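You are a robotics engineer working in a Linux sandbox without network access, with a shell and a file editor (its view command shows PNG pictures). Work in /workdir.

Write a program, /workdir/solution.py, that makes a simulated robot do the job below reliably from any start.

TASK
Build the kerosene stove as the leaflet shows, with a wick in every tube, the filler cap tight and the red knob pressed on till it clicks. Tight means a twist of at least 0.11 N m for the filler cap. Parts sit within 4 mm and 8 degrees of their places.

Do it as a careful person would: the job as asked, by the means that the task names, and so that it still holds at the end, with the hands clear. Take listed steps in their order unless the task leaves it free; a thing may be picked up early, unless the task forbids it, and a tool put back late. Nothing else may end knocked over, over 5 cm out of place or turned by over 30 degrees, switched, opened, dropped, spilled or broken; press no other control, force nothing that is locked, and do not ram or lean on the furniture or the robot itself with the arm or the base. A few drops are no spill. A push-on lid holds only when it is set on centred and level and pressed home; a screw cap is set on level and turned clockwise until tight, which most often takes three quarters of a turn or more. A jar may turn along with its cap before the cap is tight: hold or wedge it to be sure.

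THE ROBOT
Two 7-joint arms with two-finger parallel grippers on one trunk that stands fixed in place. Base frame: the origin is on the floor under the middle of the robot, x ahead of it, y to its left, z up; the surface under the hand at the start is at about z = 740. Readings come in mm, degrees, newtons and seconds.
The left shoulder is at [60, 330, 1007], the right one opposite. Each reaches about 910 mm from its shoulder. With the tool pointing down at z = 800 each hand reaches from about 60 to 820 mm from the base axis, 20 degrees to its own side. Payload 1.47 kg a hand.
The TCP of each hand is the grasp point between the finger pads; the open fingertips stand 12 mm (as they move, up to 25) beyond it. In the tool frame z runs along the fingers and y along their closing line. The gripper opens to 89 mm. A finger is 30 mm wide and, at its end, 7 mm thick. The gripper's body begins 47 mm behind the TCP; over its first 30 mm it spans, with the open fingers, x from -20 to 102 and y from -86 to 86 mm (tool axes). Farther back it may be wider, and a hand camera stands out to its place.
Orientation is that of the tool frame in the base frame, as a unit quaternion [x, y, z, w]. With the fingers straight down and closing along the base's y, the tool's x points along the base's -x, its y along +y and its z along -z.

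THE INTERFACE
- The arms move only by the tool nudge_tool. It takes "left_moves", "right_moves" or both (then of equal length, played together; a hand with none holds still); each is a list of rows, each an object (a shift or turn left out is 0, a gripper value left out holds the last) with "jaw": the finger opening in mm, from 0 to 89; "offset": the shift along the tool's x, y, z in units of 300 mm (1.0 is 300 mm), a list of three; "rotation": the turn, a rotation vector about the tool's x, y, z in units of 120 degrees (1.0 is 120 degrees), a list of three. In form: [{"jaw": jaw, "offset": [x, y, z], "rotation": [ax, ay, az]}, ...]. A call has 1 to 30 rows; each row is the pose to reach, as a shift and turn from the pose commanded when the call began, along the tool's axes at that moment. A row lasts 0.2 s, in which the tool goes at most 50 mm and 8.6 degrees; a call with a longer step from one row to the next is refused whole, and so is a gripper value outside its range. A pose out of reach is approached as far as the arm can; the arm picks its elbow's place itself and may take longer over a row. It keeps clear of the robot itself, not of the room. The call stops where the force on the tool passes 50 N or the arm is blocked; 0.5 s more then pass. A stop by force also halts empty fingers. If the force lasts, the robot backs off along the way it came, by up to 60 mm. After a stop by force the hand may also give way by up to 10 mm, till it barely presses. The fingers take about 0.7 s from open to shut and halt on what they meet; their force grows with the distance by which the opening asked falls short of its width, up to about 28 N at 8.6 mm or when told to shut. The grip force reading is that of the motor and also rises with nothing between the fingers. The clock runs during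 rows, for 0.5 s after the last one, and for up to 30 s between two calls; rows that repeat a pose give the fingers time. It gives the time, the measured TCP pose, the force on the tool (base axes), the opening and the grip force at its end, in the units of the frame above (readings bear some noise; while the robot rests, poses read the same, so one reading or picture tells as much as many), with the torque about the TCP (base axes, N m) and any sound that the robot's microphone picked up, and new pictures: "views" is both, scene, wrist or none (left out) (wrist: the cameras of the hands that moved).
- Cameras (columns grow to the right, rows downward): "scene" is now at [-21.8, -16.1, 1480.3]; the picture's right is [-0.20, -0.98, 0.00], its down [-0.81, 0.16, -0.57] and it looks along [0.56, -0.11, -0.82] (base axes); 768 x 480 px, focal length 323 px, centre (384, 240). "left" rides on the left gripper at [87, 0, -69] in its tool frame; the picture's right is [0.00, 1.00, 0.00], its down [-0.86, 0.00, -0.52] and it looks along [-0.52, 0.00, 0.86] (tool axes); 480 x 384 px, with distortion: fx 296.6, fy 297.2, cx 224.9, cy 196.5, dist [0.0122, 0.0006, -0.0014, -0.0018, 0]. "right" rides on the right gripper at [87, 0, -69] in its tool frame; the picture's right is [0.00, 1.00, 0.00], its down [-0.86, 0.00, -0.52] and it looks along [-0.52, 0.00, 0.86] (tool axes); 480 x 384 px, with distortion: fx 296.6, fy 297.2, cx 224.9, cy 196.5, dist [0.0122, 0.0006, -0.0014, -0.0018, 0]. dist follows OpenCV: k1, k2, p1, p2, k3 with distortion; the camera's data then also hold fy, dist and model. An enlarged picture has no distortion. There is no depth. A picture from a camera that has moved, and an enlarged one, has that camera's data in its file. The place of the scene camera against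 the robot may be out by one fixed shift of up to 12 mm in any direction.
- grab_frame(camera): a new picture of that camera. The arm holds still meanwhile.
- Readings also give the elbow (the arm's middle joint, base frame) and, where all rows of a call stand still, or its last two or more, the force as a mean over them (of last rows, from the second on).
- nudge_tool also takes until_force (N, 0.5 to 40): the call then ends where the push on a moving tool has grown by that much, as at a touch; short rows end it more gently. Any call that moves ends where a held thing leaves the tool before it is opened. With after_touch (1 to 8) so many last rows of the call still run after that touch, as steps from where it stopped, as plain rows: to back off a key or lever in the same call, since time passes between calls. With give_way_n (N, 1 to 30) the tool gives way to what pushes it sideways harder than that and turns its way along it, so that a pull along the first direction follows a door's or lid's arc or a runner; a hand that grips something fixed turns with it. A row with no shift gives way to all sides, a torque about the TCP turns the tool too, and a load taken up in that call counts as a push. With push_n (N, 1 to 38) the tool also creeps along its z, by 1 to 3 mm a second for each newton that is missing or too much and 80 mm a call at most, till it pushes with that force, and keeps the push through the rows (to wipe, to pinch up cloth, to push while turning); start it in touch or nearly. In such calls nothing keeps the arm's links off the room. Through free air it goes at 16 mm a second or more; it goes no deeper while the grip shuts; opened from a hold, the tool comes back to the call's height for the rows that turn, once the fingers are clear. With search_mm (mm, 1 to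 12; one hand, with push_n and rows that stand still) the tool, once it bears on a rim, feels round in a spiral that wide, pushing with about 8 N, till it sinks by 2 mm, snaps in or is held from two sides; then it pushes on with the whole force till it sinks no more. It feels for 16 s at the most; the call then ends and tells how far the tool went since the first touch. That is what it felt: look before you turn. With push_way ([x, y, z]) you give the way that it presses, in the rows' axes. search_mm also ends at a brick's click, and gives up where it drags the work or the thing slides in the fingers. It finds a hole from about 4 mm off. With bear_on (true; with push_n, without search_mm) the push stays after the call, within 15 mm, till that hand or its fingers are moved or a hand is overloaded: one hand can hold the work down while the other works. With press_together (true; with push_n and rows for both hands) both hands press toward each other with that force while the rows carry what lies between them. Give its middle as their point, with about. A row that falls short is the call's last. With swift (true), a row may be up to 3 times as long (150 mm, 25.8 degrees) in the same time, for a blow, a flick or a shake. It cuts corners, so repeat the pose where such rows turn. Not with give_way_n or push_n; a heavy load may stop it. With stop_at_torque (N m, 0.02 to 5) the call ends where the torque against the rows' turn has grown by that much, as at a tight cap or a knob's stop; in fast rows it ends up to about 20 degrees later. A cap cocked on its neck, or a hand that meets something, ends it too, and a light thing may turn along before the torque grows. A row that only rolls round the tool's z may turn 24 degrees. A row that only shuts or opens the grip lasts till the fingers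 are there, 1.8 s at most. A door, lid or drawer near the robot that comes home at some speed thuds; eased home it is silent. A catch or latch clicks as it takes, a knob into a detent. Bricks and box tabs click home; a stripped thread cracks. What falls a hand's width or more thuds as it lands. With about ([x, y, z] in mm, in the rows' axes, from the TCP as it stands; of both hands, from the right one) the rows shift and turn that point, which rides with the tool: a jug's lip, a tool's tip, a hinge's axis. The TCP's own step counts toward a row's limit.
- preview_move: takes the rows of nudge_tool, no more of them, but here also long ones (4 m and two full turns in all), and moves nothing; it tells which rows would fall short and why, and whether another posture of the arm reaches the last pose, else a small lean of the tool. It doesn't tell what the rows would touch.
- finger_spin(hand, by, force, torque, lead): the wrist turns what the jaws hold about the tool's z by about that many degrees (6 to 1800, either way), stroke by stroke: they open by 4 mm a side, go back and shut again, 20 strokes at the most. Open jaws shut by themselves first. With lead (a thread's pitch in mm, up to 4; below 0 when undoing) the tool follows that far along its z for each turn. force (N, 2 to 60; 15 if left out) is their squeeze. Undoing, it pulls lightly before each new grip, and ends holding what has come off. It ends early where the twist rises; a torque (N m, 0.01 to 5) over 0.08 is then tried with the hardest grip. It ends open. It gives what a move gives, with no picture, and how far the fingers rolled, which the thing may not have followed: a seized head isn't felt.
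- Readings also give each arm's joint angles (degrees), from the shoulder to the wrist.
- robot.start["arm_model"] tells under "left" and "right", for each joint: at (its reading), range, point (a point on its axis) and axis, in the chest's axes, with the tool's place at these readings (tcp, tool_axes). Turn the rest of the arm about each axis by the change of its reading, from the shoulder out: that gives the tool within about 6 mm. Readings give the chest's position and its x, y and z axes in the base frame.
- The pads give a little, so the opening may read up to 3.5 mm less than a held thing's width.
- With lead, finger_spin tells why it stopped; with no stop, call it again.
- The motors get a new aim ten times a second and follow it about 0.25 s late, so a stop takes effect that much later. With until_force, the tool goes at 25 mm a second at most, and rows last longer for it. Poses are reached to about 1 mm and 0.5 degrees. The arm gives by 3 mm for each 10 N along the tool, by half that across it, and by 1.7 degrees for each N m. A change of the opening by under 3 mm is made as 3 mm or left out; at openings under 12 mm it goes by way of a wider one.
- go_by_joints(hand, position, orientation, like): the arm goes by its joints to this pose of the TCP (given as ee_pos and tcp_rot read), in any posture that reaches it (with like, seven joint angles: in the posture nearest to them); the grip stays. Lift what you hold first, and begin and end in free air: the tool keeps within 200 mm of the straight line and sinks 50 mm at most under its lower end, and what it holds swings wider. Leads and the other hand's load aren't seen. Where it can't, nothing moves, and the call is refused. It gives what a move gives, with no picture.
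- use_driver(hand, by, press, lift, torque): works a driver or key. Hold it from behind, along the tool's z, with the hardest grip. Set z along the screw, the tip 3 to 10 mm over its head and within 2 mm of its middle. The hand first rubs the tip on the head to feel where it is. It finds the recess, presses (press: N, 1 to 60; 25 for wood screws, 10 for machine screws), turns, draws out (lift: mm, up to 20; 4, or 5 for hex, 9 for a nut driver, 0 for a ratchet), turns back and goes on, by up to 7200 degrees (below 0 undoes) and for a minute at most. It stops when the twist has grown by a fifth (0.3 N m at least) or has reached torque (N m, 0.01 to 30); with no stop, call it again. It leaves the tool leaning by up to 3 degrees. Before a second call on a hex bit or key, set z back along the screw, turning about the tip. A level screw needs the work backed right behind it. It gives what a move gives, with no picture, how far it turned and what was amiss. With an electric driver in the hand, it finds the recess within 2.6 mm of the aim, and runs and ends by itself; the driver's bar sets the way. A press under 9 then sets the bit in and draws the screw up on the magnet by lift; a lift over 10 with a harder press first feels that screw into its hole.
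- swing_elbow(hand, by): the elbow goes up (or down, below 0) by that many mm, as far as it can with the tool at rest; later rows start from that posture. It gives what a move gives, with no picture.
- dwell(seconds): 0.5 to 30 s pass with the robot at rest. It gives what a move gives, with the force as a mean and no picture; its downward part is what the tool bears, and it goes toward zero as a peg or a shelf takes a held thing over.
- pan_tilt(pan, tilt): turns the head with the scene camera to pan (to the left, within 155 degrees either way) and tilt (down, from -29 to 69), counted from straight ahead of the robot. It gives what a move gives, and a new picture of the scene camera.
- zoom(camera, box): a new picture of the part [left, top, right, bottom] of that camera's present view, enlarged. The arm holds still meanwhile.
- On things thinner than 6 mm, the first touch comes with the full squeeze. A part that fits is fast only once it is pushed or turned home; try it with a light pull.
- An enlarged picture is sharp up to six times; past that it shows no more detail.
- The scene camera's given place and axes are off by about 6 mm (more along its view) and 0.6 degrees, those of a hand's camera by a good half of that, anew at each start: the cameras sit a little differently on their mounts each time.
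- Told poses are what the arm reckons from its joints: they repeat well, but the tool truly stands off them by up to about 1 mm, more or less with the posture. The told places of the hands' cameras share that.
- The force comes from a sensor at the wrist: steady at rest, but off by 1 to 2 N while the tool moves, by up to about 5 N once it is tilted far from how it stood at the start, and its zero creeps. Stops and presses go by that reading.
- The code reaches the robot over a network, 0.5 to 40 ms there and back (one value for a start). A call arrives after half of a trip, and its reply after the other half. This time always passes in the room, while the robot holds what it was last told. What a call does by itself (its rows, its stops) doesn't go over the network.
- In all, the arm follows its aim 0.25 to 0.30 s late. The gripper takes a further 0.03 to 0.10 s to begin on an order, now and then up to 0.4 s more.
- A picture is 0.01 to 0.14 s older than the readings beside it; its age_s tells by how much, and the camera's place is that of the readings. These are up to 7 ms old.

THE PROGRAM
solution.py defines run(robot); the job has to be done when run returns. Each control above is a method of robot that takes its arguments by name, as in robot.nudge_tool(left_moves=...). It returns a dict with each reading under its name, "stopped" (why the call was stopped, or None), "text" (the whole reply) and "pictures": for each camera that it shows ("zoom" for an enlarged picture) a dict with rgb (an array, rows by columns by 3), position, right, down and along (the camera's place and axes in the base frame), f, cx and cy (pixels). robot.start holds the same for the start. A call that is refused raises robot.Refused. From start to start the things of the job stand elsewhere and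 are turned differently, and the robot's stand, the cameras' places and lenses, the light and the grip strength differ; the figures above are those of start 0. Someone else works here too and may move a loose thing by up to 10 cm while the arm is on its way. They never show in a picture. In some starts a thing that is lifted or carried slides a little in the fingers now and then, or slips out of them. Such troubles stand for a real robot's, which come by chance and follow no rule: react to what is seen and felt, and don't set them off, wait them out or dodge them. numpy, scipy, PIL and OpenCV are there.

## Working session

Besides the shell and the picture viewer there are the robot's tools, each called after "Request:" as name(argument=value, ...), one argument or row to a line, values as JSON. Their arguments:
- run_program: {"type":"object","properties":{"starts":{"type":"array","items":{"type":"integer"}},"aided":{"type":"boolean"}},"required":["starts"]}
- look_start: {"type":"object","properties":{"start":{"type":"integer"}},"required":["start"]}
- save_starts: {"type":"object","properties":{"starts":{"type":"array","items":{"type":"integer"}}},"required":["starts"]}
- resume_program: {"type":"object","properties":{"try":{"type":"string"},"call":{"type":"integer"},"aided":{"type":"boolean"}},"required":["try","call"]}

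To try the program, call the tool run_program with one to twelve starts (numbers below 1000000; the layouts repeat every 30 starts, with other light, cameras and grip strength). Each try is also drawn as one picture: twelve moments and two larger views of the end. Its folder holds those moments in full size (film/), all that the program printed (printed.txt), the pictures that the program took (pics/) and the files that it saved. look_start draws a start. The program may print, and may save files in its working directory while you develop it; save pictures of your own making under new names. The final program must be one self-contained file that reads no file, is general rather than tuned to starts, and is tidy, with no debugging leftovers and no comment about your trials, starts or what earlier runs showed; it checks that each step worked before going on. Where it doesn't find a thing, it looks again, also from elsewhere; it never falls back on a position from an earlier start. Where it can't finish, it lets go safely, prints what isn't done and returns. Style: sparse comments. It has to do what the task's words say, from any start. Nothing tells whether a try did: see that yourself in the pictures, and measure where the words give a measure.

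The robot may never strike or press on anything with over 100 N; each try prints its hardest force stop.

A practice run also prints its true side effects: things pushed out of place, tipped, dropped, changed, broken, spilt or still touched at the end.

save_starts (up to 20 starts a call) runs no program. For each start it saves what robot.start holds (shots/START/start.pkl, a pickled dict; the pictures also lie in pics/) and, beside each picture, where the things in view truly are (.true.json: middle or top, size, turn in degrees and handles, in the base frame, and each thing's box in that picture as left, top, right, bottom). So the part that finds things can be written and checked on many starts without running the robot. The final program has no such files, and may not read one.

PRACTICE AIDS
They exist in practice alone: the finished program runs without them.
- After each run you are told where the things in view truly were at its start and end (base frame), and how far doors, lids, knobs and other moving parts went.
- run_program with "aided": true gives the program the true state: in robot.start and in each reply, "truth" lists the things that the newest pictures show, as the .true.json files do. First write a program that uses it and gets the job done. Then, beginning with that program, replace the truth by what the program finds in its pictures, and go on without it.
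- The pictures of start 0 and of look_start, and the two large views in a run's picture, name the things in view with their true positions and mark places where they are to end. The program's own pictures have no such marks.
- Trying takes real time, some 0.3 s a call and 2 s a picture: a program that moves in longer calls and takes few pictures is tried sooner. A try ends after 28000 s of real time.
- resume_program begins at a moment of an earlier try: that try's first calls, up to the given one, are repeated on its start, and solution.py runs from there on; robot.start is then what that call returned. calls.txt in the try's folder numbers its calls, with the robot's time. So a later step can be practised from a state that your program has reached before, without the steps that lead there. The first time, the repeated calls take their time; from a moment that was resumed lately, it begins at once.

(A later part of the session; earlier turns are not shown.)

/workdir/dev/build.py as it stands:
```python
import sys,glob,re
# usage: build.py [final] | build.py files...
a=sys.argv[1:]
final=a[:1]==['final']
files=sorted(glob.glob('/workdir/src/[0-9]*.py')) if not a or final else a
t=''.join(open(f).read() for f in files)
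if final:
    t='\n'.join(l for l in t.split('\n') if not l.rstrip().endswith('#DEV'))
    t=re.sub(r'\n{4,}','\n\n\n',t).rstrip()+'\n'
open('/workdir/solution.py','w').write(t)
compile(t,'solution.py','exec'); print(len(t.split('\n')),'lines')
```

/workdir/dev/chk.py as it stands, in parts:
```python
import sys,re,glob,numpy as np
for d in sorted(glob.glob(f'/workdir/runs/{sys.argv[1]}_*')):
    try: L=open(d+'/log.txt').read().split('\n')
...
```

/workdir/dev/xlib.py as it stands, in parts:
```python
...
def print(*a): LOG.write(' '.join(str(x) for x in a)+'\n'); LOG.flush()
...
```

```bash
cd /workdir && ls runs/043_start236 runs/043_start236/film && cat runs/043_start236/printed.txt | cut -c1-300 | tail -8 && python3 -c "
from PIL import Image
print(Image.open('runs/043_start236/film.png').size)"; tail -5 runs/043_start236/calls.txt | cut -c1-250
```

```text
runs/043_start236:
calls.txt
film
film.png
pics
printed.txt
solution.py

runs/043_start236/film:
00_0s.png
01_45s.png
02_77s.png
03_142s.png
04_177s.png
05_248s.png
06_316s.png
07_435s.png
08_541s.png
09_756s.png
10_885s.png
11_1028s.png
Trying again: the heat shield slipped out of the fingers.
The stove is built.
(1280, 1000)
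655 1017.5 s zoom
656 1021.4 s nudge_tool
657 1023.0 s nudge_tool
658 1023.0 s preview_move
659 1028.2 s nudge_tool
```

View /workdir/runs/043_start236/film.png

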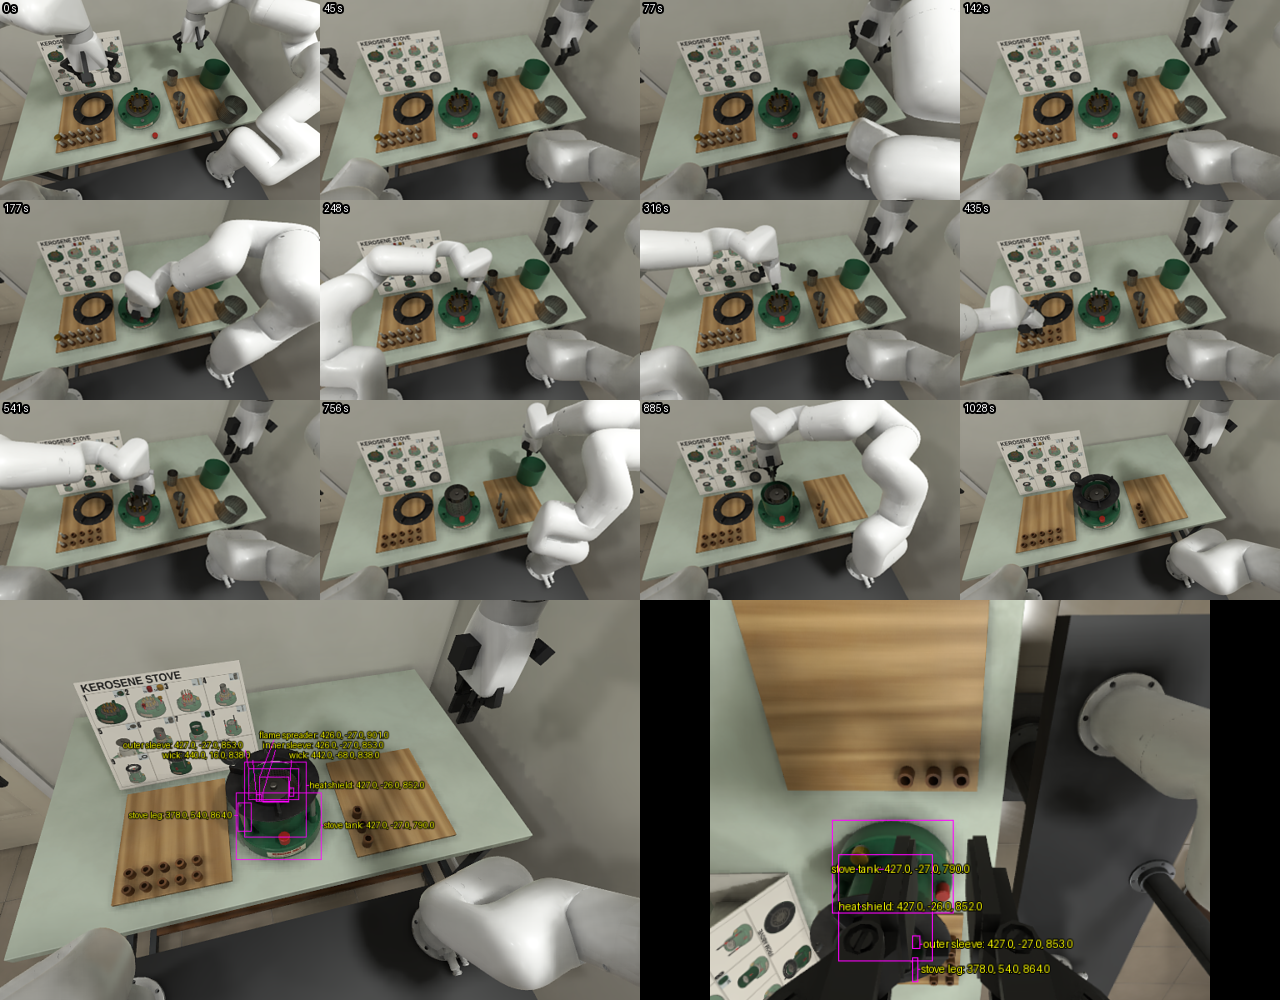

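```bash
cd /workdir && cat > dev/ends.py <<'EOF'
import sys,glob,cv2,numpy as np
ims=[]
for d in sorted(glob.glob(f'/workdir/runs/{sys.argv[1]}_*')):
    p=sorted(glob.glob(d+'/pics/*zoom*.png'),key=lambda s:int(s.split('/')[-1].split('_')[0]))[-1]
    im=cv2.imread(p); im=cv2.resize(im,(320,int(320*im.shape[0]/im.shape[1])),interpolation=cv2.INTER_AREA)
    c=np.zeros((320,320,3),np.uint8); c[:min(320,im.shape[0])]=((im[:320]/255)**0.7*255).astype(np.uint8)
    cv2.putText(c,d[-3:],(4,18),0,0.6,(0,255,255),2); ims.append(c)
ims+=[np.zeros_like(ims[0])]*(-len(ims)%5)
cv2.imwrite('/workdir/view/ends.jpg',np.vstack([np.hstack(ims[i:i+5]) for i in range(0,len(ims),5)]),[cv2.IMWRITE_JPEG_QUALITY,88])
EOF
python3 dev/ends.py 043; df -h /workdir | tail -1
```

```text
/dev/vda        252G   16G   66G  19% /
```

View /workdir/view/ends.jpg

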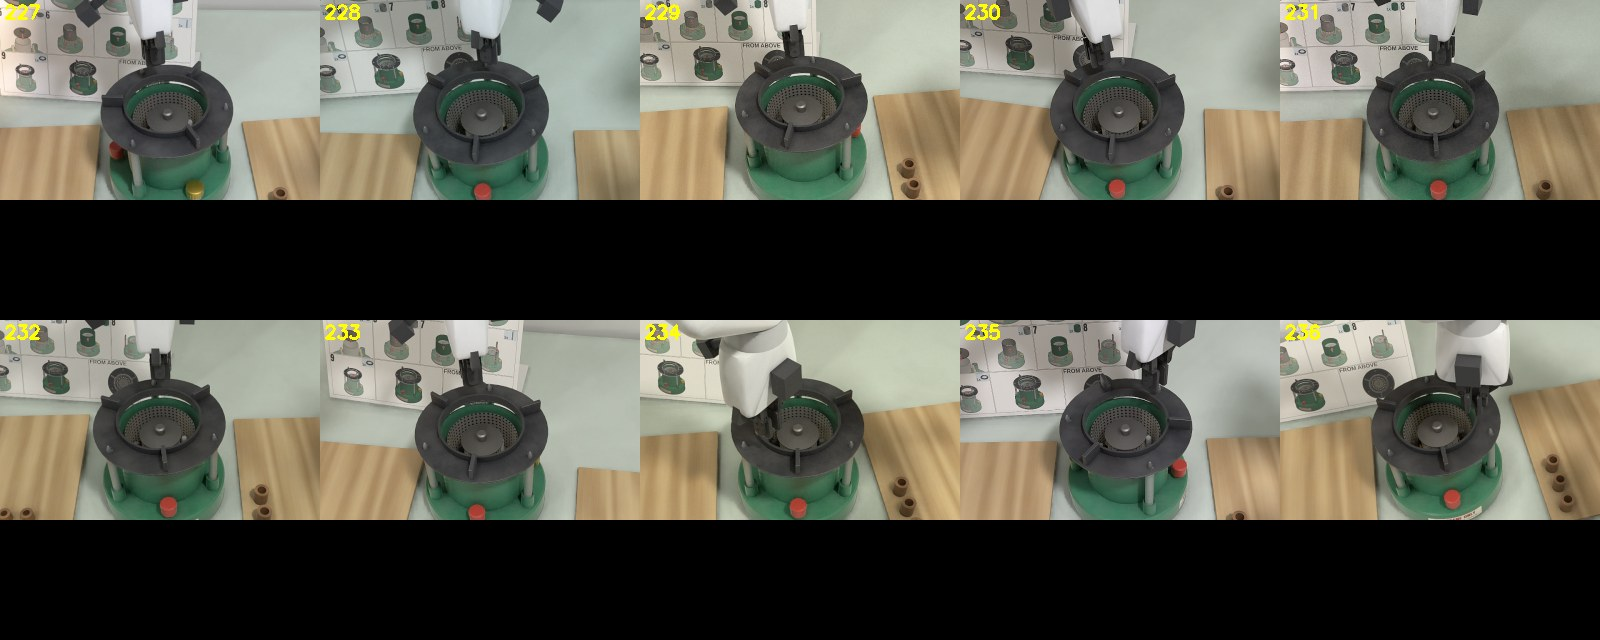

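```bash
cd /workdir && cp solution.py dev/final_043.py && python3 dev/build.py
```

```text
2419 lines
```

Request:
run_program(
  starts=[237,238,239,240,241,242,243,244,245,246],
)

```text
start 237: the program ran to its end; ended at 965 s after 622 calls; force stops 0; side effects: none; picture: runs/044_start237/film.png
truly, at the start (base frame, mm): stove tank middle [535.0, 64.0, 790.0], turned -97.0 degrees; wick middle [345.0, 455.0, 776.0], turned -90.0 degrees; wick middle [345.0, 415.0, 776.0], turned -90.0 degrees; wick middle [345.0, 375.0, 776.0], turned -90.0 degrees; wick middle [345.0, 335.0, 776.0], turned -90.0 degrees; wick middle [345.0, 295.0, 776.0], turned -90.0 degrees; wick middle [387.0, 455.0, 776.0], turned -90.0 degrees; wick middle [387.0, 415.0, 776.0], turned -90.0 degrees; wick middle [387.0, 375.0, 776.0], turned -90.0 degrees; wick middle [387.0, 335.0, 776.0], turned -90.0 degrees; wick middle [387.0, 295.0, 776.0], turned -90.0 degrees; inner sleeve middle [727.0, -82.0, 782.0], turned -161.0 degrees; outer sleeve middle [354.0, -348.0, 798.0], turned 99.0 degrees; heat shield middle [616.0, -343.0, 803.0], turned -36.0 degrees; flame spreader middle [505.0, -156.0, 762.0], turned -179.0 degrees; stove leg middle [330.0, -121.0, 818.0], turned -88.0 degrees
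truly, at the end (base frame, mm): stove tank middle [535.0, 65.0, 790.0], turned -97.0 degrees; wick middle [553.0, 105.0, 838.0], turned -116.0 degrees; wick middle [497.0, 43.0, 838.0], turned -160.0 degrees; wick middle [517.0, 25.0, 838.0], turned -136.0 degrees; wick middle [544.0, 21.0, 838.0], turned -131.0 degrees; wick middle [568.0, 36.0, 838.0], turned -126.0 degrees; wick middle [579.0, 60.0, 838.0], turned -108.0 degrees; inner sleeve middle [535.0, 64.0, 853.0], turned -142.0 degrees; outer sleeve middle [534.0, 65.0, 853.0], turned 144.0 degrees; heat shield middle [535.0, 64.0, 852.0], turned 7.0 degrees; flame spreader middle [534.0, 64.0, 901.0], turned -161.0 degrees; stove leg middle [479.0, -12.0, 864.0], turned -75.0 degrees; stove leg middle [497.0, 152.0, 864.0], turned -74.0 degrees; stove leg middle [629.0, 55.0, 864.0], turned -85.0 degrees; pot ring middle [536.0, 64.0, 933.0], turned 144.0 degrees; filler cap middle [573.0, -21.0, 810.0], turned 70.0 degrees
The stove is built.

start 238: the program ran to its end; ended at 971 s after 609 calls; force stops 0; side effects: none; picture: runs/044_start238/film.png
truly, at the start (base frame, mm): stove tank middle [519.0, -40.0, 790.0], turned -89.0 degrees; wick middle [357.0, 345.0, 776.0], turned -88.0 degrees; wick middle [359.0, 305.0, 776.0], turned -88.0 degrees; wick middle [360.0, 265.0, 776.0], turned -88.0 degrees; wick middle [362.0, 225.0, 776.0], turned -88.0 degrees; wick middle [364.0, 185.0, 776.0], turned -88.0 degrees; wick middle [399.0, 347.0, 776.0], turned -88.0 degrees; wick middle [401.0, 307.0, 776.0], turned -88.0 degrees; wick middle [402.0, 267.0, 776.0], turned -88.0 degrees; wick middle [404.0, 227.0, 776.0], turned -88.0 degrees; wick middle [405.0,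 187.0, 776.0], turned -88.0 degrees; inner sleeve middle [343.0, -57.0, 782.0], turned 65.0 degrees; outer sleeve middle [364.0, -335.0, 799.0], turned 12.0 degrees; heat shield middle [486.0, -501.0, 804.0], turned 93.0 degrees; flame spreader middle [493.0, -240.0, 762.0], turned -88.0 degrees; stove leg middle [329.0, -236.0, 818.0], turned -88.0 degrees
truly, at the end (base frame, mm): stove tank middle [520.0, -40.0, 790.0], turned -89.0 degrees; wick middle [476.0, -41.0, 838.0], turned -127.0 degrees; wick middle [485.0, -67.0, 838.0], turned -127.0 degrees; wick middle [507.0, -82.0, 838.0], turned -116.0 degrees; wick middle [535.0, -81.0, 838.0], turned -112.0 degrees; wick middle [557.0, -65.0, 838.0], turned -102.0 degrees; wick middle [484.0, -15.0, 838.0], turned -127.0 degrees; wick middle [505.0, 1.0, 838.0], turned -122.0 degrees; wick middle [533.0, 2.0, 838.0], turned -111.0 degrees; wick middle [556.0, -13.0, 838.0], turned -107.0 degrees; wick middle [564.0, -39.0, 838.0], turned -102.0 degrees; inner sleeve middle [520.0, -40.0, 853.0], turned 51.0 degrees; outer sleeve middle [521.0, -40.0, 853.0], turned 43.0 degrees; heat shield middle [520.0, -40.0, 852.0], turned 144.0 degrees; flame spreader middle [519.0, -40.0, 901.0], turned -67.0 degrees; stove leg middle [471.0, 41.0, 864.0], turned -67.0 degrees
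The stove is built.

start 239: the program ran to its end; ended at 1408 s after 859 calls; force stops 0; side effects: none; picture: runs/044_start239/film.png
truly, at the start (base frame, mm): stove tank middle [515.0, -40.0, 790.0], turned -90.0 degrees; wick middle [345.0, 355.0, 776.0], turned -90.0 degrees; wick middle [345.0, 315.0, 776.0], turned -90.0 degrees; wick middle [345.0, 275.0, 776.0], turned -90.0 degrees; wick middle [345.0, 235.0, 776.0], turned -90.0 degrees; wick middle [345.0, 195.0, 776.0], turned -90.0 degrees; wick middle [387.0, 355.0, 776.0], turned -90.0 degrees; wick middle [387.0, 315.0, 776.0], turned -90.0 degrees; wick middle [387.0, 275.0, 776.0], turned -90.0 degrees; wick middle [387.0, 235.0, 776.0], turned -90.0 degrees; wick middle [387.0, 195.0, 776.0], turned -90.0 degrees; inner sleeve middle [708.0, -163.0, 782.0], turned 126.0 degrees; outer sleeve middle [344.0, -443.0, 797.0], turned -90.0 degrees; heat shield middle [649.0, -417.0, 804.0], turned 145.0 degrees; flame spreader middle [513.0, -240.0, 762.0], turned -90.0 degrees; stove leg middle [350.0, -230.0, 818.0], turned -90.0 degrees
truly, at the end (base frame, mm): stove tank middle [515.0, -40.0, 790.0], turned -90.0 degrees; wick middle [471.0, -40.0, 838.0], turned -140.0 degrees; wick middle [479.0, -65.0, 838.0], turned -130.0 degrees; wick middle [502.0, -81.0, 838.0], turned -120.0 degrees; wick middle [529.0, -82.0, 838.0], turned -115.0 degrees; wick middle [551.0, -66.0, 838.0], turned -105.0 degrees; wick middle [479.0, -14.0, 838.0], turned -135.0 degrees; wick middle [502.0, 2.0, 838.0], turned -124.0 degrees; wick middle [529.0, 2.0, 838.0], turned -115.0 degrees; wick middle [551.0, -14.0, 838.0], turned -112.0 degrees; wick middle [559.0, -40.0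, 838.0], turned -105.0 degrees; inner sleeve middle [515.0, -40.0, 853.0], turned 146.0 degrees; outer sleeve middle [515.0, -40.0, 853.0], turned -39.0 degrees; heat shield middle [515.0, -40.0, 852.0], turned -175.0 degrees; flame spreader middle [515.0, -40.0, 901.0], turned -70.0 degrees; stove leg middle [468.0, 42.0, 864.0], turned -70.0 degrees
Trying again: the red knob is not where it was.
Trying again: the leg does not sit in its place.
The stove is built.

start 240: the program ran to its end; ended at 998 s after 639 calls; force stops 0; side effects: none; picture: runs/044_start240/film.png
truly, at the start (base frame, mm): stove tank middle [442.0, -39.0, 790.0], turned 176.0 degrees; wick middle [304.0, 354.0, 776.0], turned -91.0 degrees; wick middle [303.0, 314.0, 776.0], turned -91.0 degrees; wick middle [302.0, 274.0, 776.0], turned -91.0 degrees; wick middle [301.0, 235.0, 776.0], turned -91.0 degrees; wick middle [300.0, 195.0, 776.0], turned -91.0 degrees; wick middle [346.0, 353.0, 776.0], turned -91.0 degrees; wick middle [345.0, 313.0, 776.0], turned -91.0 degrees; wick middle [344.0, 273.0, 776.0], turned -91.0 degrees; wick middle [343.0, 233.0, 776.0], turned -91.0 degrees; wick middle [342.0, 193.0, 776.0], turned -91.0 degrees; inner sleeve middle [347.0, -324.0, 791.0], turned 99.0 degrees; outer sleeve middle [325.0, -488.0, 796.0], turned 131.0 degrees; heat shield middle [594.0, -417.0, 806.0], turned -13.0 degrees; flame spreader middle [481.0, -259.0, 762.0], turned 93.0 degrees; stove leg middle [318.0, -239.0, 818.0], turned -87.0 degrees
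truly, at the end (base frame, mm): stove tank middle [442.0, -40.0, 790.0], turned 176.0 degrees; wick middle [399.0, -50.0, 838.0], turned -146.0 degrees; wick middle [413.0, -74.0, 838.0], turned -145.0 degrees; wick middle [438.0, -83.0, 838.0], turned -126.0 degrees; wick middle [465.0, -77.0, 838.0], turned -116.0 degrees; wick middle [482.0, -57.0, 838.0], turned -105.0 degrees; wick middle [401.0, -23.0, 838.0], turned -135.0 degrees; wick middle [419.0, -2.0, 838.0], turned -130.0 degrees; wick middle [445.0, 4.0, 838.0], turned -121.0 degrees; wick middle [470.0, -6.0, 838.0], turned -105.0 degrees; wick middle [485.0, -29.0, 838.0], turned -106.0 degrees; inner sleeve middle [442.0, -39.0, 853.0], turned 134.0 degrees; outer sleeve middle [442.0, -40.0, 853.0], turned -163.0 degrees; heat shield middle [442.0, -40.0, 852.0], turned 44.0 degrees; flame spreader middle [443.0, -39.0, 901.0], turned 119.0 degrees; stove leg middle [363.0, 14.0, 864.0], turned -52.0 degrees
The stove is built.

start 241: the program ran to its end; ended at 980 s after 611 calls; force stops 0; side effects: none; picture: runs/044_start241/film.png
truly, at the start (base frame, mm): stove tank middle [476.0, 62.0, 790.0], turned -81.0 degrees; wick middle [295.0, 455.0, 776.0], turned -90.0 degrees; wick middle [295.0, 415.0, 776.0], turned -90.0 degrees; wick middle [295.0, 375.0, 776.0], turned -90.0 degrees; wick middle [295.0, 335.0, 776.0], turned -90.0 degrees; wick middle [295.0, 295.0, 776.0], turned -90.0 degrees; wick middle [337.0, 455.0, 776.0], turned -90.0 degrees; wick middle [337.0, 415.0, 776.0], turned -90.0 degrees; wick middle [337.0, 375.0, 776.0], turned -90.0 degrees; wick middle [337.0, 335.0, 776.0], turned -90.0 degrees; wick middle [337.0, 295.0, 776.0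], turned -90.0 degrees; inner sleeve middle [754.0, -74.0, 782.0], turned 17.0 degrees; outer sleeve middle [298.0, -350.0, 797.0], turned 171.0 degrees; heat shield middle [493.0, -308.0, 806.0], turned 175.0 degrees; flame spreader middle [463.0, -140.0, 762.0], turned -90.0 degrees; stove leg middle [300.0, -130.0, 818.0], turned -90.0 degrees
truly, at the end (base frame, mm): stove tank middle [476.0, 62.0, 790.0], turned -81.0 degrees; wick middle [433.0, 54.0, 838.0], turned -151.0 degrees; wick middle [445.0, 31.0, 838.0], turned -146.0 degrees; wick middle [470.0, 18.0, 838.0], turned -141.0 degrees; wick middle [496.0, 22.0, 838.0], turned -171.0 degrees; wick middle [516.0, 42.0, 838.0], turned -126.0 degrees; wick middle [437.0, 81.0, 838.0], turned -146.0 degrees; wick middle [457.0, 101.0, 838.0], turned -136.0 degrees; wick middle [484.0, 105.0, 838.0], turned -131.0 degrees; wick middle [508.0, 93.0, 838.0], turned -121.0 degrees; wick middle [520.0, 69.0, 838.0], turned -111.0 degrees; inner sleeve middle [476.0, 62.0, 853.0], turned 41.0 degrees; outer sleeve middle [477.0, 62.0, 853.0], turned -152.0 degrees; heat shield middle [476.0, 63.0, 852.0], turned -145.0 degrees; flame spreader middle [476.0, 62.0, 901.0], turned -71.0 degrees; stove leg middle [416.0, 136.0, 864.0], turned -71.0 degrees
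The stove is built.

start 242: the program ran to its end; ended at 987 s after 618 calls; force stops 0; side effects: none; picture: runs/044_start242/film.png
truly, at the start (base frame, mm): stove tank middle [528.0, 72.0, 790.0], turned -96.0 degrees; wick middle [345.0, 455.0, 776.0], turned -90.0 degrees; wick middle [345.0, 415.0, 776.0], turned -90.0 degrees; wick middle [345.0, 375.0, 776.0], turned -90.0 degrees; wick middle [345.0, 335.0, 776.0], turned -90.0 degrees; wick middle [345.0, 295.0, 776.0], turned -90.0 degrees; wick middle [387.0, 455.0, 776.0], turned -90.0 degrees; wick middle [387.0, 415.0, 776.0], turned -90.0 degrees; wick middle [387.0, 375.0, 776.0], turned -90.0 degrees; wick middle [387.0, 335.0, 776.0], turned -90.0 degrees; wick middle [387.0, 295.0, 776.0], turned -90.0 degrees; inner sleeve middle [646.0, -159.0, 791.0], turned -35.0 degrees; outer sleeve middle [415.0, -332.0, 799.0], turned -58.0 degrees; heat shield middle [627.0, -355.0, 804.0], turned 20.0 degrees; flame spreader middle [526.0, -144.0, 762.0], turned -98.0 degrees; stove leg middle [367.0, -110.0, 818.0], turned -98.0 degrees
truly, at the end (base frame, mm): stove tank middle [529.0, 71.0, 790.0], turned -96.0 degrees; wick middle [486.0, 76.0, 838.0], turned -145.0 degrees; wick middle [497.0, 101.0, 838.0], turned -135.0 degrees; wick middle [520.0, 114.0, 838.0], turned -125.0 degrees; wick middle [547.0, 112.0, 838.0], turned -115.0 degrees; wick middle [567.0, 93.0, 838.0], turned -105.0 degrees; wick middle [491.0, 49.0, 838.0], turned -145.0 degrees; wick middle [511.0, 32.0, 838.0], turned -140.0 degrees; wick middle [539.0, 28.0, 838.0], turned -130.0 degrees; wick middle [562.0, 43.0, 838.0], turned -125.0 degrees; wick middle [573.0, 67.0, 838.0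], turned -110.0 degrees; inner sleeve middle [530.0, 72.0, 853.0], turned -11.0 degrees; outer sleeve middle [530.0, 71.0, 853.0], turned -23.0 degrees; heat shield middle [528.0, 71.0, 852.0], turned 59.0 degrees; flame spreader middle [530.0, 72.0, 901.0], turned -79.0 degrees; stove leg middle [474.0, -6.0, 864.0], turned -84.0 degrees
The stove is built.

start 243: the program ran to its end; ended at 1034 s after 650 calls; force stops 0; side effects: none; picture: runs/044_start243/film.png
truly, at the start (base frame, mm): stove tank middle [485.0, 11.0, 790.0], turned -91.0 degrees; wick middle [302.0, 401.0, 776.0], turned -91.0 degrees; wick middle [301.0, 361.0, 776.0], turned -91.0 degrees; wick middle [300.0, 321.0, 776.0], turned -91.0 degrees; wick middle [299.0, 281.0, 776.0], turned -91.0 degrees; wick middle [298.0, 241.0, 776.0], turned -91.0 degrees; wick middle [344.0, 400.0, 776.0], turned -91.0 degrees; wick middle [343.0, 360.0, 776.0], turned -91.0 degrees; wick middle [342.0, 320.0, 776.0], turned -91.0 degrees; wick middle [341.0, 280.0, 776.0], turned -91.0 degrees; wick middle [340.0, 240.0, 776.0], turned -91.0 degrees; inner sleeve middle [608.0, -214.0, 788.0], turned 5.0 degrees; outer sleeve middle [378.0, -423.0, 799.0], turned -106.0 degrees; heat shield middle [555.0, -401.0, 804.0], turned -171.0 degrees; flame spreader middle [450.0, -228.0, 762.0], turned 137.0 degrees; stove leg middle [289.0, -176.0, 818.0], turned -93.0 degrees
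truly, at the end (base frame, mm): stove tank middle [484.0, 11.0, 790.0], turned -92.0 degrees; wick middle [499.0, 53.0, 838.0], turned -113.0 degrees; wick middle [447.0, -14.0, 838.0], turned -148.0 degrees; wick middle [469.0, -30.0, 838.0], turned -137.0 degrees; wick middle [496.0, -31.0, 838.0], turned -128.0 degrees; wick middle [520.0, -15.0, 838.0], turned -117.0 degrees; wick middle [529.0, 10.0, 838.0], turned -108.0 degrees; inner sleeve middle [484.0, 12.0, 853.0], turned 33.0 degrees; outer sleeve middle [484.0, 12.0, 853.0], turned -47.0 degrees; heat shield middle [484.0, 12.0, 852.0], turned -122.0 degrees; flame spreader middle [484.0, 12.0, 901.0], turned 160.0 degrees; stove leg middle [435.0, -69.0, 864.0], turned -94.0 degrees; stove leg middle [439.0, 95.0, 864.0], turned -74.0 degrees; stove leg middle [579.0, 9.0, 864.0], turned -84.0 degrees; pot ring middle [485.0, 11.0, 933.0], turned -92.0 degrees; filler cap middle [529.0, -71.0, 810.0], turned -5.0 degrees
The stove is built.

start 244: the program ran to its end; ended at 962 s after 608 calls; force stops 0; side effects: none; picture: runs/044_start244/film.png
truly, at the start (base frame, mm): stove tank middle [549.0, -61.0, 790.0], turned -91.0 degrees; wick middle [395.0, 355.0, 776.0], turned -90.0 degrees; wick middle [395.0, 315.0, 776.0], turned -90.0 degrees; wick middle [395.0, 275.0, 776.0], turned -90.0 degrees; wick middle [395.0, 235.0, 776.0], turned -90.0 degrees; wick middle [395.0, 195.0, 776.0], turned -90.0 degrees; wick middle [437.0, 355.0, 776.0], turned -90.0 degrees; wick middle [437.0, 315.0, 776.0], turned -90.0 degrees; wick middle [437.0, 275.0, 776.0], turned -90.0 degrees; wick middle [437.0, 235.0, 776.0], turned -90.0 degrees; wick middle [437.0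, 195.0, 776.0], turned -90.0 degrees; inner sleeve middle [470.0, -314.0, 791.0], turned 162.0 degrees; outer sleeve middle [421.0, -488.0, 797.0], turned -137.0 degrees; heat shield middle [644.0, -413.0, 806.0], turned 175.0 degrees; flame spreader middle [563.0, -240.0, 762.0], turned -90.0 degrees; stove leg middle [400.0, -230.0, 818.0], turned -90.0 degrees
truly, at the end (base frame, mm): stove tank middle [550.0, -62.0, 790.0], turned -91.0 degrees; wick middle [505.0, -61.0, 838.0], turned -142.0 degrees; wick middle [515.0, -35.0, 838.0], turned -126.0 degrees; wick middle [538.0, -20.0, 838.0], turned -121.0 degrees; wick middle [564.0, -20.0, 838.0], turned -106.0 degrees; wick middle [587.0, -37.0, 838.0], turned -101.0 degrees; wick middle [514.0, -87.0, 838.0], turned -141.0 degrees; wick middle [536.0, -104.0, 838.0], turned -131.0 degrees; wick middle [563.0, -104.0, 838.0], turned -121.0 degrees; wick middle [585.0, -89.0, 838.0], turned -116.0 degrees; wick middle [593.0, -63.0, 838.0], turned -107.0 degrees; inner sleeve middle [550.0, -62.0, 853.0], turned -170.0 degrees; outer sleeve middle [550.0, -62.0, 853.0], turned -78.0 degrees; heat shield middle [549.0, -61.0, 852.0], turned -145.0 degrees; flame spreader middle [550.0, -61.0, 901.0], turned -71.0 degrees; stove leg middle [501.0, -143.0, 864.0], turned -91.0 degrees
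The stove is built.

start 245: the program ran to its end; ended at 991 s after 623 calls; force stops 0; side effects: none; picture: runs/044_start245/film.png
truly, at the start (base frame, mm): stove tank middle [520.0, -51.0, 790.0], turned -93.0 degrees; wick middle [387.0, 350.0, 776.0], turned -89.0 degrees; wick middle [388.0, 310.0, 776.0], turned -89.0 degrees; wick middle [389.0, 270.0, 776.0], turned -89.0 degrees; wick middle [390.0, 230.0, 776.0], turned -89.0 degrees; wick middle [390.0, 190.0, 776.0], turned -89.0 degrees; wick middle [429.0, 351.0, 776.0], turned -89.0 degrees; wick middle [430.0, 311.0, 776.0], turned -89.0 degrees; wick middle [431.0, 271.0, 776.0], turned -89.0 degrees; wick middle [432.0, 231.0, 776.0], turned -89.0 degrees; wick middle [432.0, 191.0, 776.0], turned -89.0 degrees; inner sleeve middle [795.0, -73.0, 782.0], turned -179.0 degrees; outer sleeve middle [402.0, -456.0, 797.0], turned 95.0 degrees; heat shield middle [656.0, -431.0, 806.0], turned 6.0 degrees; flame spreader middle [563.0, -240.0, 762.0], turned -90.0 degrees; stove leg middle [400.0, -230.0, 818.0], turned -90.0 degrees
truly, at the end (base frame, mm): stove tank middle [520.0, -51.0, 790.0], turned -93.0 degrees; wick middle [477.0, -48.0, 838.0], turned -132.0 degrees; wick middle [486.0, -24.0, 838.0], turned -127.0 degrees; wick middle [509.0, -9.0, 838.0], turned -122.0 degrees; wick middle [536.0, -10.0, 838.0], turned -107.0 degrees; wick middle [558.0, -28.0, 838.0], turned -102.0 degrees; wick middle [483.0, -75.0, 838.0], turned -131.0 degrees; wick middle [504.0, -93.0, 838.0], turned -127.0 degrees; wick middle [531.0, -95.0, 838.0], turned -122.0 degrees; wick middle [555.0, -79.0, 838.0], turned -112.0 degrees; wick middle [564.0, -54.0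, 838.0], turned -104.0 degrees; inner sleeve middle [520.0, -51.0, 853.0], turned -178.0 degrees; outer sleeve middle [521.0, -52.0, 853.0], turned 150.0 degrees; heat shield middle [520.0, -51.0, 852.0], turned 49.0 degrees; flame spreader middle [521.0, -51.0, 901.0], turned -68.0 degrees; stove leg middle [468.0, -131.0, 864.0], turned -88.0 degrees
The stove is built.

start 246: the program crashed; ended at 1130 s after 730 calls; force stops 0; side effects: none; picture: runs/044_start246/film.png
truly, at the start (base frame, mm): stove tank middle [473.0, -38.0, 790.0], turned 83.0 degrees; wick middle [295.0, 355.0, 776.0], turned -90.0 degrees; wick middle [295.0, 315.0, 776.0], turned -90.0 degrees; wick middle [295.0, 275.0, 776.0], turned -90.0 degrees; wick middle [295.0, 235.0, 776.0], turned -90.0 degrees; wick middle [295.0, 195.0, 776.0], turned -90.0 degrees; wick middle [337.0, 355.0, 776.0], turned -90.0 degrees; wick middle [337.0, 315.0, 776.0], turned -90.0 degrees; wick middle [337.0, 275.0, 776.0], turned -90.0 degrees; wick middle [337.0, 235.0, 776.0], turned -90.0 degrees; wick middle [337.0, 195.0, 776.0], turned -90.0 degrees; inner sleeve middle [670.0, -224.0, 782.0], turned -69.0 degrees; outer sleeve middle [305.0, -404.0, 799.0], turned 28.0 degrees; heat shield middle [544.0, -420.0, 806.0], turned 148.0 degrees; flame spreader middle [463.0, -240.0, 762.0], turned -90.0 degrees; stove leg middle [300.0, -230.0, 818.0], turned -90.0 degrees
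truly, at the end (base frame, mm): stove tank middle [473.0, -36.0, 790.0], turned 82.0 degrees; wick middle [429.0, -30.0, 838.0], turned -151.0 degrees; wick middle [441.0, -5.0, 838.0], turned -112.0 degrees; wick middle [464.0, 7.0, 838.0], turned -117.0 degrees; wick middle [492.0, 4.0, 838.0], turned -108.0 degrees; wick middle [511.0, -15.0, 838.0], turned -97.0 degrees; wick middle [434.0, -57.0, 838.0], turned -134.0 degrees; wick middle [454.0, -76.0, 838.0], turned -132.0 degrees; wick middle [481.0, -79.0, 838.0], turned -130.0 degrees; wick middle [504.0, -66.0, 838.0], turned -118.0 degrees; wick middle [517.0, -42.0, 838.0], turned -102.0 degrees; inner sleeve middle [473.0, -36.0, 853.0], turned -42.0 degrees; outer sleeve middle [473.0, -35.0, 853.0], turned 81.0 degrees; heat shield middle [472.0, -36.0, 852.0], turned -170.0 degrees; flame spreader middle [473.0, -37.0, 901.0], turned -67.0 degrees; stove leg middle [379.0, -22.0, 864.0], turned -68.0 degrees
Trying again: the red knob is not where it was.
Trying again: the red knob does not click.
Trying again: the pot ring slipped out of the fingers.
Traceback (most recent call last):
  File "solution.py", line 2415, in run
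    builder.build()
    ~~~~~~~~~~~~~^^
  File "solution.py", line 1990, in build
    self.persist(functools.partial(self.mount, kind), kind)
    ~~~~~~~~~~~~^^^^^^^^^^^^^^^^^^^^^^^^^^^^^^^^^^^^^^^^^^^
  File "solution.py", line 1999, in persist
    self.recover(kind)
    ~~~~~~~~~~~~^^^^^^
  File "solution.py", line 2021, in recover
    bench.find_tank(bench.look_over_table())
    ~~~~~~~~~~~~~~~^^^^^^^^^^^^^^^^^^^^^^^^^
  File "solution.py", line 1550, in find_tank
    found = detect(1, guesses, views, [])
  File "solution.py", line 1041, in detect
    for likeness, part in itertools.islice((guess for guess in guesses if not guess[1].clashes(others)), count + 14):
                          ~~~~~~~~~~~~~~~~^^^^^^^^^^^^^^^^^^^^^^^^^^^^^^^^^^^^^^^^^^^^^^^^^^^^^^^^^^^^^^^^^^^^^^^^^^
  File "solution.py", line 1041, in <genexpr>
    for likeness, part in itertools.islice((guess for guess in guesses if not guess[1].clashes(others)), count + 14):
                                                                              ~~~~~~~~~~~~~~~~^^^^^^^^
  File "solution.py", line 841, in clashes
    kind, cloud = self.kind, self.cloud
                             ^^^^^^^^^^
  File "solution.py", line 802, in cloud
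    return carry(self.pose, self.shape.cloud)
                            ^^^^^^^^^^^^^^^^
  File "solution.py", line 208, in cloud
    profile += [(radius, z) for z in np.arange(top - 12, bottom, -12)] + [(radius, bottom)] * (bottom == 0)
                                                                         ~~~~~~~~~~~~~~~~~~~^~~~~~~~~~~~~~~
TypeError: can't multiply sequence by non-int of type 'numpy.bool'
```

```bash
cd /workdir && awk '/==== pot ring go 0/,0' runs/044_start246/log.txt | cut -c1-260 | grep -v preview | tail -30; ls runs/044_start246/pics | tail -16; cat src/10_shapes.py | sed -n 20,135p
```

```text
    play29 t 1089.5 r [346.2, -255.4, 1149.8] y-177 l0 F [0.0, 0.4, -0.7] Tz -0.01 w 20.7 q [21, -32, -4, 116, -2, 96, 15] b84 e [-0.4 -0.  -0.2] 
    play15 t 1093.1 r [329.9, -369.9, 1150.0] y90 l0 F [-0.5, 0.4, -0.4] Tz -0.02 w 20.7 q [-6, -36, -1, 118, 0, 97, 82] b82 e [-0.1  0.1  0. ] 
  way left at 1150 2 2 to [547.84 257.43 821.71]
  way left at 1150 2 2 to [547.84 257.43 821.71]
    play20 t 1097.8 l [547.8, 257.5, 821.9] y-110 l1 F [0.8, -0.2, -0.1] Tz 0.02 w 20.7 q [-2, 16, 11, 122, -5, 40, 82] b41 e [-0.   0.1  0.2] 
  fit151 refit q 0.80 [('l', 257, 0.78), ('s', 416, 0.82)] at [484.55 281.8  749.  ] d [-0.46  1.02 -0.51] rot [-0.1  0.3  0.1] lean 0.1 sd [0.31 0.23 0.17 0.06 0.06]
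    play3 t 1099.5 l [548.0, 258.7, 820.8] y-110 l0 F [0.5, -0.1, -0.1] Tz 0.01 w 20.7 q [-2, 16, 11, 122, -5, 41, 82] b41 e [ 0.2  0.  -0.1] 
    play12 t 1102.5 l [548.7, 259.0, 777.0] y-110 l0 F [-0.2, -0.3, 0.6] Tz 0.0 w 20.4 q [-1, 22, 10, 123, -6, 35, 83] b35 e [0.8 0.3 2.6] ["stopped in row 12 (left hand): the force on the tool changed by as much as was asked; the commanded pose now lies on th
    play2 t 1103.5 l [548.7, 259.0, 777.0] y-110 l0 F [0.0, -0.3, 0.0] Tz 0.0 w 20.7 q [-1, 22, 10, 123, -6, 35, 83] b35 e [ 0.   0.  -0.5] 
    play3 t 1104.8 l [548.6, 259.0, 777.1] y-110 l0 F [-0.5, -0.3, 0.2] Tz 0.07 w 5.3 q [-1, 22, 10, 123, -6, 35, 83] b35 e [-0.1  0.  -0.4] 
    play5 t 1106.3 l [548.4, 259.1, 822.6] y-110 l0 F [0.3, -0.2, -3.1] Tz 0.0 w 5.3 q [-2, 16, 10, 122, -4, 41, 82] b41 e [-0.3  0.1  0.1] 
spin cost 0.9 rise 0.0 spin 240
  way left at 1003 2 2 to [ 475.41 -103.65 1003.39]
    play29 t 1112.8 l [474.8, -104.1, 1003.0] y-177 l0 F [0.6, 0.1, -2.3] Tz 0.0 w 6.0 q [25, 27, 28, 77, -13, 78, 56] b77 e [-0.6 -0.4 -0.4] 
  fit152 tank q 0.76 [('l', 69, 0.81)] at [473.56 -34.29 740.44] d [1.31 1.42 0.44] rot [ 0. -0. -0.] lean 0.0 sd [0.83 0.78 0.54 0.   0.  ]
  fit153 tank q 0.61 [('s', 365, 0.6)] at [472.86 -34.51 739.65] d [-0.71 -0.22 -0.35] rot [ 0. -0. -0.] lean 0.0 sd [1.1  1.25 0.83 0.   0.  ]
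  slides [(0.66, 0.59), (0.66, 0.59), (0.66, 0.59), (0.4, 0.33), (0.28, 0.21), (0.66, 0.59), (0.66, 0.59)]
  fit154 held q 0.66 [('l', 195, 0.65), ('s', 349, 0.67)] at [472.66 -41.47 951.97] d [  0.95  -5.41 -22.6 ] rot [-14.   -0.7  -1.2] lean 14.0 sd [0.12 0.12 0.17 0.08 0.07]
    play6 t 1116.5 l [477.7, -107.9, 1008.9] y-176 l14 F [0.2, -0.1, -2.5] Tz 0.02 w 6.8 q [38, 43, 23, 48, -23, 102, 59] b77 e [-0.  -0.7 -0.4] 
  fit155 tank q 0.59 [('l', 138, 0.6)] at [472.79 -35.51 739.04] d [-0.77 -1.22 -0.96] rot [-0.   0.  -0.2] lean 0.0 sd [0.66 0.71 0.44 0.   0.  ]
  fit156 tank q 0.65 [('s', 370, 0.64)] at [472.36 -35.16 739.89] d [-0.43  0.36 -0.11] rot [ 0.  -0.   0.2] lean 0.0 sd [1.01 1.21 0.79 0.   0.  ]
  slides [(0.16, 0.15), (0.11, 0.09), (0.11, 0.06), (0.14, 0.08), (0.12, 0.05), (0.25, 0.08), (0.65, 0.37)]
  fit157 held q 0.65 [('l', 336, 0.64), ('s', 345, 0.66)] at [474.19 -41.36 955.54] d [  0.39  -6.66 -19.32] rot [-17.   -1.7  -0.1] lean 16.9 sd [0.13 0.13 0.16 0.06 0.06]
    play16 t 1120.1 l [454.6, -87.4, 1007.0] y-176 l24 F [0.5, -0.1, -0.4] Tz 0.03 w 0.0 q [43, 45, 21, 45, -26, 112, 59] b66 e [-23.1  27.1   0.2] ['stopped in row 5 (left hand): the held thing left the tool; the commanded pose is now the measured one']
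TROUBLE the pot ring slipped out of the fingers 
==== pot ring go 1 t 1120 cpu 151
    play10 t 1123.3 l [437.0, -68.6, 1062.2] y-176 l24 F [0.4, 0.0, -0.5] Tz 0.02 w 0.0 q [43, 40, 21, 44, -26, 117, 58] b61 e [-0.   0.2  0.2] 
    play3 t 1124.9 l [437.0, -68.6, 1062.2] y-176 l24 F [0.3, 0.0, -0.4] Tz 0.01 w 29.9 q [43, 40, 21, 44, -26, 117, 58] b61 e [-0.   0.2  0.2] 
  way left at 1150 2 2 to [ 330.  370. 1150.]
    play21 t 1129.7 l [330.1, 370.1, 1150.1] y-90 l0 F [0.5, -0.2, -0.4] Tz 0.01 w 29.9 q [0, -36, -5, 118, -3, 98, 85] b82 e [0.1 0.1 0.1] 
771_zoom.json
771_zoom.png
772_zoom.json
772_zoom.png
779_zoom.json
779_zoom.png
780_zoom.json
780_zoom.png
781_zoom.json
781_zoom.png
782_zoom.json
782_zoom.png
783_zoom.json
783_zoom.png
784_zoom.json
784_zoom.png
    def __init__(self, tubes=(), rims=(), walls=(), lines=(), holes=0.0):
        self.tubes, self.rims, self.walls, self.lines = list(tubes), list(rims), list(walls), list(lines)
        self.holes = holes

    def __add__(self, other):
        return Shape(self.tubes + other.tubes, self.rims + other.rims, self.walls + other.walls,
                     self.lines + other.lines)

    def around(self, radius, angles):
        """Copies of a round shape on a circle."""
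        spots = [polar(radius, angle) for angle in angles]
        return Shape(*([spot + row[2:] for spot in spots for row in rows]
                       for rows in (self.tubes, self.rims, self.walls)))

    def moved(self, x, y, z):
        """A round shape in another place."""
        return Shape([(x, y, r, bore, bottom + z, top + z) for _, _, r, bore, bottom, top in self.tubes],
                     [(x, y, r, height + z) for _, _, r, height in self.rims],
                     [(x, y, r, bottom + z, top + z) for _, _, r, bottom, top in self.walls])

    def edges(self, eye, spacing):
        """Points and tangents of the edges that the shape does not hide from the eye."""
        def count(length, least):
            return int(np.clip(length / spacing, least, 90))

        curves = [circle(x, y, r, z, count(2 * np.pi * r, 8)) for x, y, r, z in self.rims]
        curves += [segment(a, b, count(norm(np.subtract(a, b)), 1)) for a, b in self.lines]
        for x, y, r, bottom, top in self.walls:
            toward = np.degrees(np.arctan2(eye[1] - y, eye[0] - x))
            half = np.degrees(np.arccos(min(1, r / np.hypot(eye[0] - x, eye[1] - y))))
            for dx, dy in (polar(r, toward + half), polar(r, toward - half)):
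                curves.append(segment((x + dx, y + dy, bottom), (x + dx, y + dy, top), count(top - bottom, 2)))
        points, tangents = (np.vstack(rows) for rows in zip(*curves))
        shown = ~self.hides(points, eye)
        return points[shown], tangents[shown]

    def hides(self, points, eye, grow=-0.2):
        if not self.tubes:
            return np.zeros(len(points), bool)
        x, y, radius, bore, bottom, top = np.array(self.tubes, float).T
        ray = eye - points
        length = norm(ray)[:, None]
        dx, dy, dz = (ray / length + 1e-9).T[..., None]
        px, py, pz = points[:, :1] - x, points[:, 1:2] - y, points[:, 2:]
        low, high = np.sort([(bottom - grow - pz) / dz, (top + grow - pz) / dz], 0)
        low, high = np.maximum(low, 0), np.minimum(high, length)
        a, b, c = dx * dx + dy * dy, px * dx + py * dy, px * px + py * py

        def inside(r):
            root = np.sqrt(np.maximum(b * b - a * (c - r * r), 0))
            return np.maximum(np.minimum((root - b) / a, high) - np.maximum((-root - b) / a, low), 0)

        return (inside(radius + grow) - inside(np.maximum(bore - grow, 0)) * (bore > 0) > 0.3).any(1)

    def distance(self, points):
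        if not self.tubes:
            return np.full(len(points), np.inf)
        x, y, radius, bore, bottom, top = np.array(self.tubes, float).T
        off = np.hypot(points[:, :1] - x, points[:, 1:2] - y)
        across = np.maximum(off - radius, np.where(bore > 0, bore - off, -np.inf))
        along = np.maximum(bottom - points[:, 2:], points[:, 2:] - top)
        return np.where((across > 0) & (along > 0), np.hypot(across, along), np.maximum(across, along)).min(1)

    def lowest(self, pose):
        ends = carry(pose, [[(x, y, bottom), (x, y, top)] for x, y, _, _, bottom, top in self.tubes])
        return (ends[..., 2].min(1) - np.array(self.tubes)[:, 2] * norm(pose[2, :2])).min()

    def cloud(self):
        """Points on the surface, for keeping clear of it."""
        rings = [segment(a, b, int(norm(np.subtract(a, b)) / 6) + 1)[0] for a, b in self.lines]
        for x, y, radius, bore, bottom, top in self.tubes:
            profile = [(r, top) for r in np.arange(radius, bore - 0.1, -9)] + [(bore, top)]
            profile += [(radius, z) for z in np.arange(top - 12, bottom, -12)] + [(radius, bottom)] * (bottom == 0)
            rings += [circle(x, y, r, z, int(np.clip(2.5 * r, 1, 20 + 0.8 * r)))[0] for r, z in profile]
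        return np.vstack(rings)


def tube(radius, bottom, top, bore=0.0, rims=(), wall=None):
    return Shape([(0, 0, radius, bore, bottom, top)], [(0, 0) + rim for rim in rims],
                 [(0, 0, radius) + wall] if wall else [])


def sleeve(radius, height, wall, holes=0.0):
    bore = radius - wall
    rims = [(0, 0, r, z) for r in (radius, bore) for z in (height, 0)]
    return Shape([(0, 0, radius, bore, 0, height)], rims, [(0, 0, radius, 0, height)], holes=holes)


def fins(angles):
    shape = Shape()
    for angle in angles:
        corners = carry(turn(z=angle), [[69.5, -3, 26], [103.3, -3, 26], [103.3, 3, 26], [69.5, 3, 26]])
        shape += Shape(lines=zip(corners, np.roll(corners, 1, 0)))
        for radius in range(72, 103, 4):
            shape += tube(2.8, 0, 26).around(radius, [angle])
    return shape


WICK_CIRCLE, RIM_CIRCLE, LEG_CIRCLE = 44.0, 94.0, 95.0
TUBE_ANGLES, SOCKET_ANGLES, NECK_ANGLE = range(0, 360, 36), (60, 180, 300), 120

TANK = (tube(110.5, 0, 52, rims=[(111.2, 52)]) + tube(107, 52, 55) + tube(68.3, 55, 63, rims=[(68.3, 63)])
        + tube(53, 63, 71, rims=[(53.1, 71)]) + tube(26.5, 71, 79, rims=[(26.5, 79)])
        + tube(7.8, 71, 100, 6.0, [(7.7, 100), (5.6, 99)], (74, 98)).around(WICK_CIRCLE, TUBE_ANGLES)
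        + tube(10.9, 55, 85, 8, [(11, 85), (7.15, 83)], (62, 83)).around(LEG_CIRCLE, SOCKET_ANGLES)
        + (tube(10.8, 61, 71, 7.9, [(10.8, 71), (7.9, 71)]) + tube(14, 55, 61, rims=[(14, 61)])
           ).around(RIM_CIRCLE, [NECK_ANGLE])
        + (tube(8, 55, 65, rims=[(8, 65)], wall=(57, 64)) + tube(3.5, 65, 75, wall=(66, 73))).around(RIM_CIRCLE, [0]))
KNOB = (tube(13, 0, 13, rims=[(13, 0)], wall=(1, 12)) + tube(11.6, 21, 23, rims=[(11.6, 23)])
        + tube(13.8, 13, 21, rims=[(13.8, 13), (13.8, 21)], wall=(13.5, 20.5)))
KNOB_HOLE = tube(13, 0, 21, rims=[(4, 0)])
CAP = tube(15.1, 0, 16, rims=[(15.05, 16), (15.2, 0)], wall=(1, 14))
CAP_HOLE = tube(15.1, 0, 16, rims=[(11.8, 0)])
WICK = tube(5, 0, 52.4, rims=[(4.4, 52.4), (4.9, 2)], wall=(2, 51))
WICK_HOLDER = tube(11.2, 0, 18.4, rims=[(11.2, 18.4), (11.2, 0)], wall=(1, 17))
```

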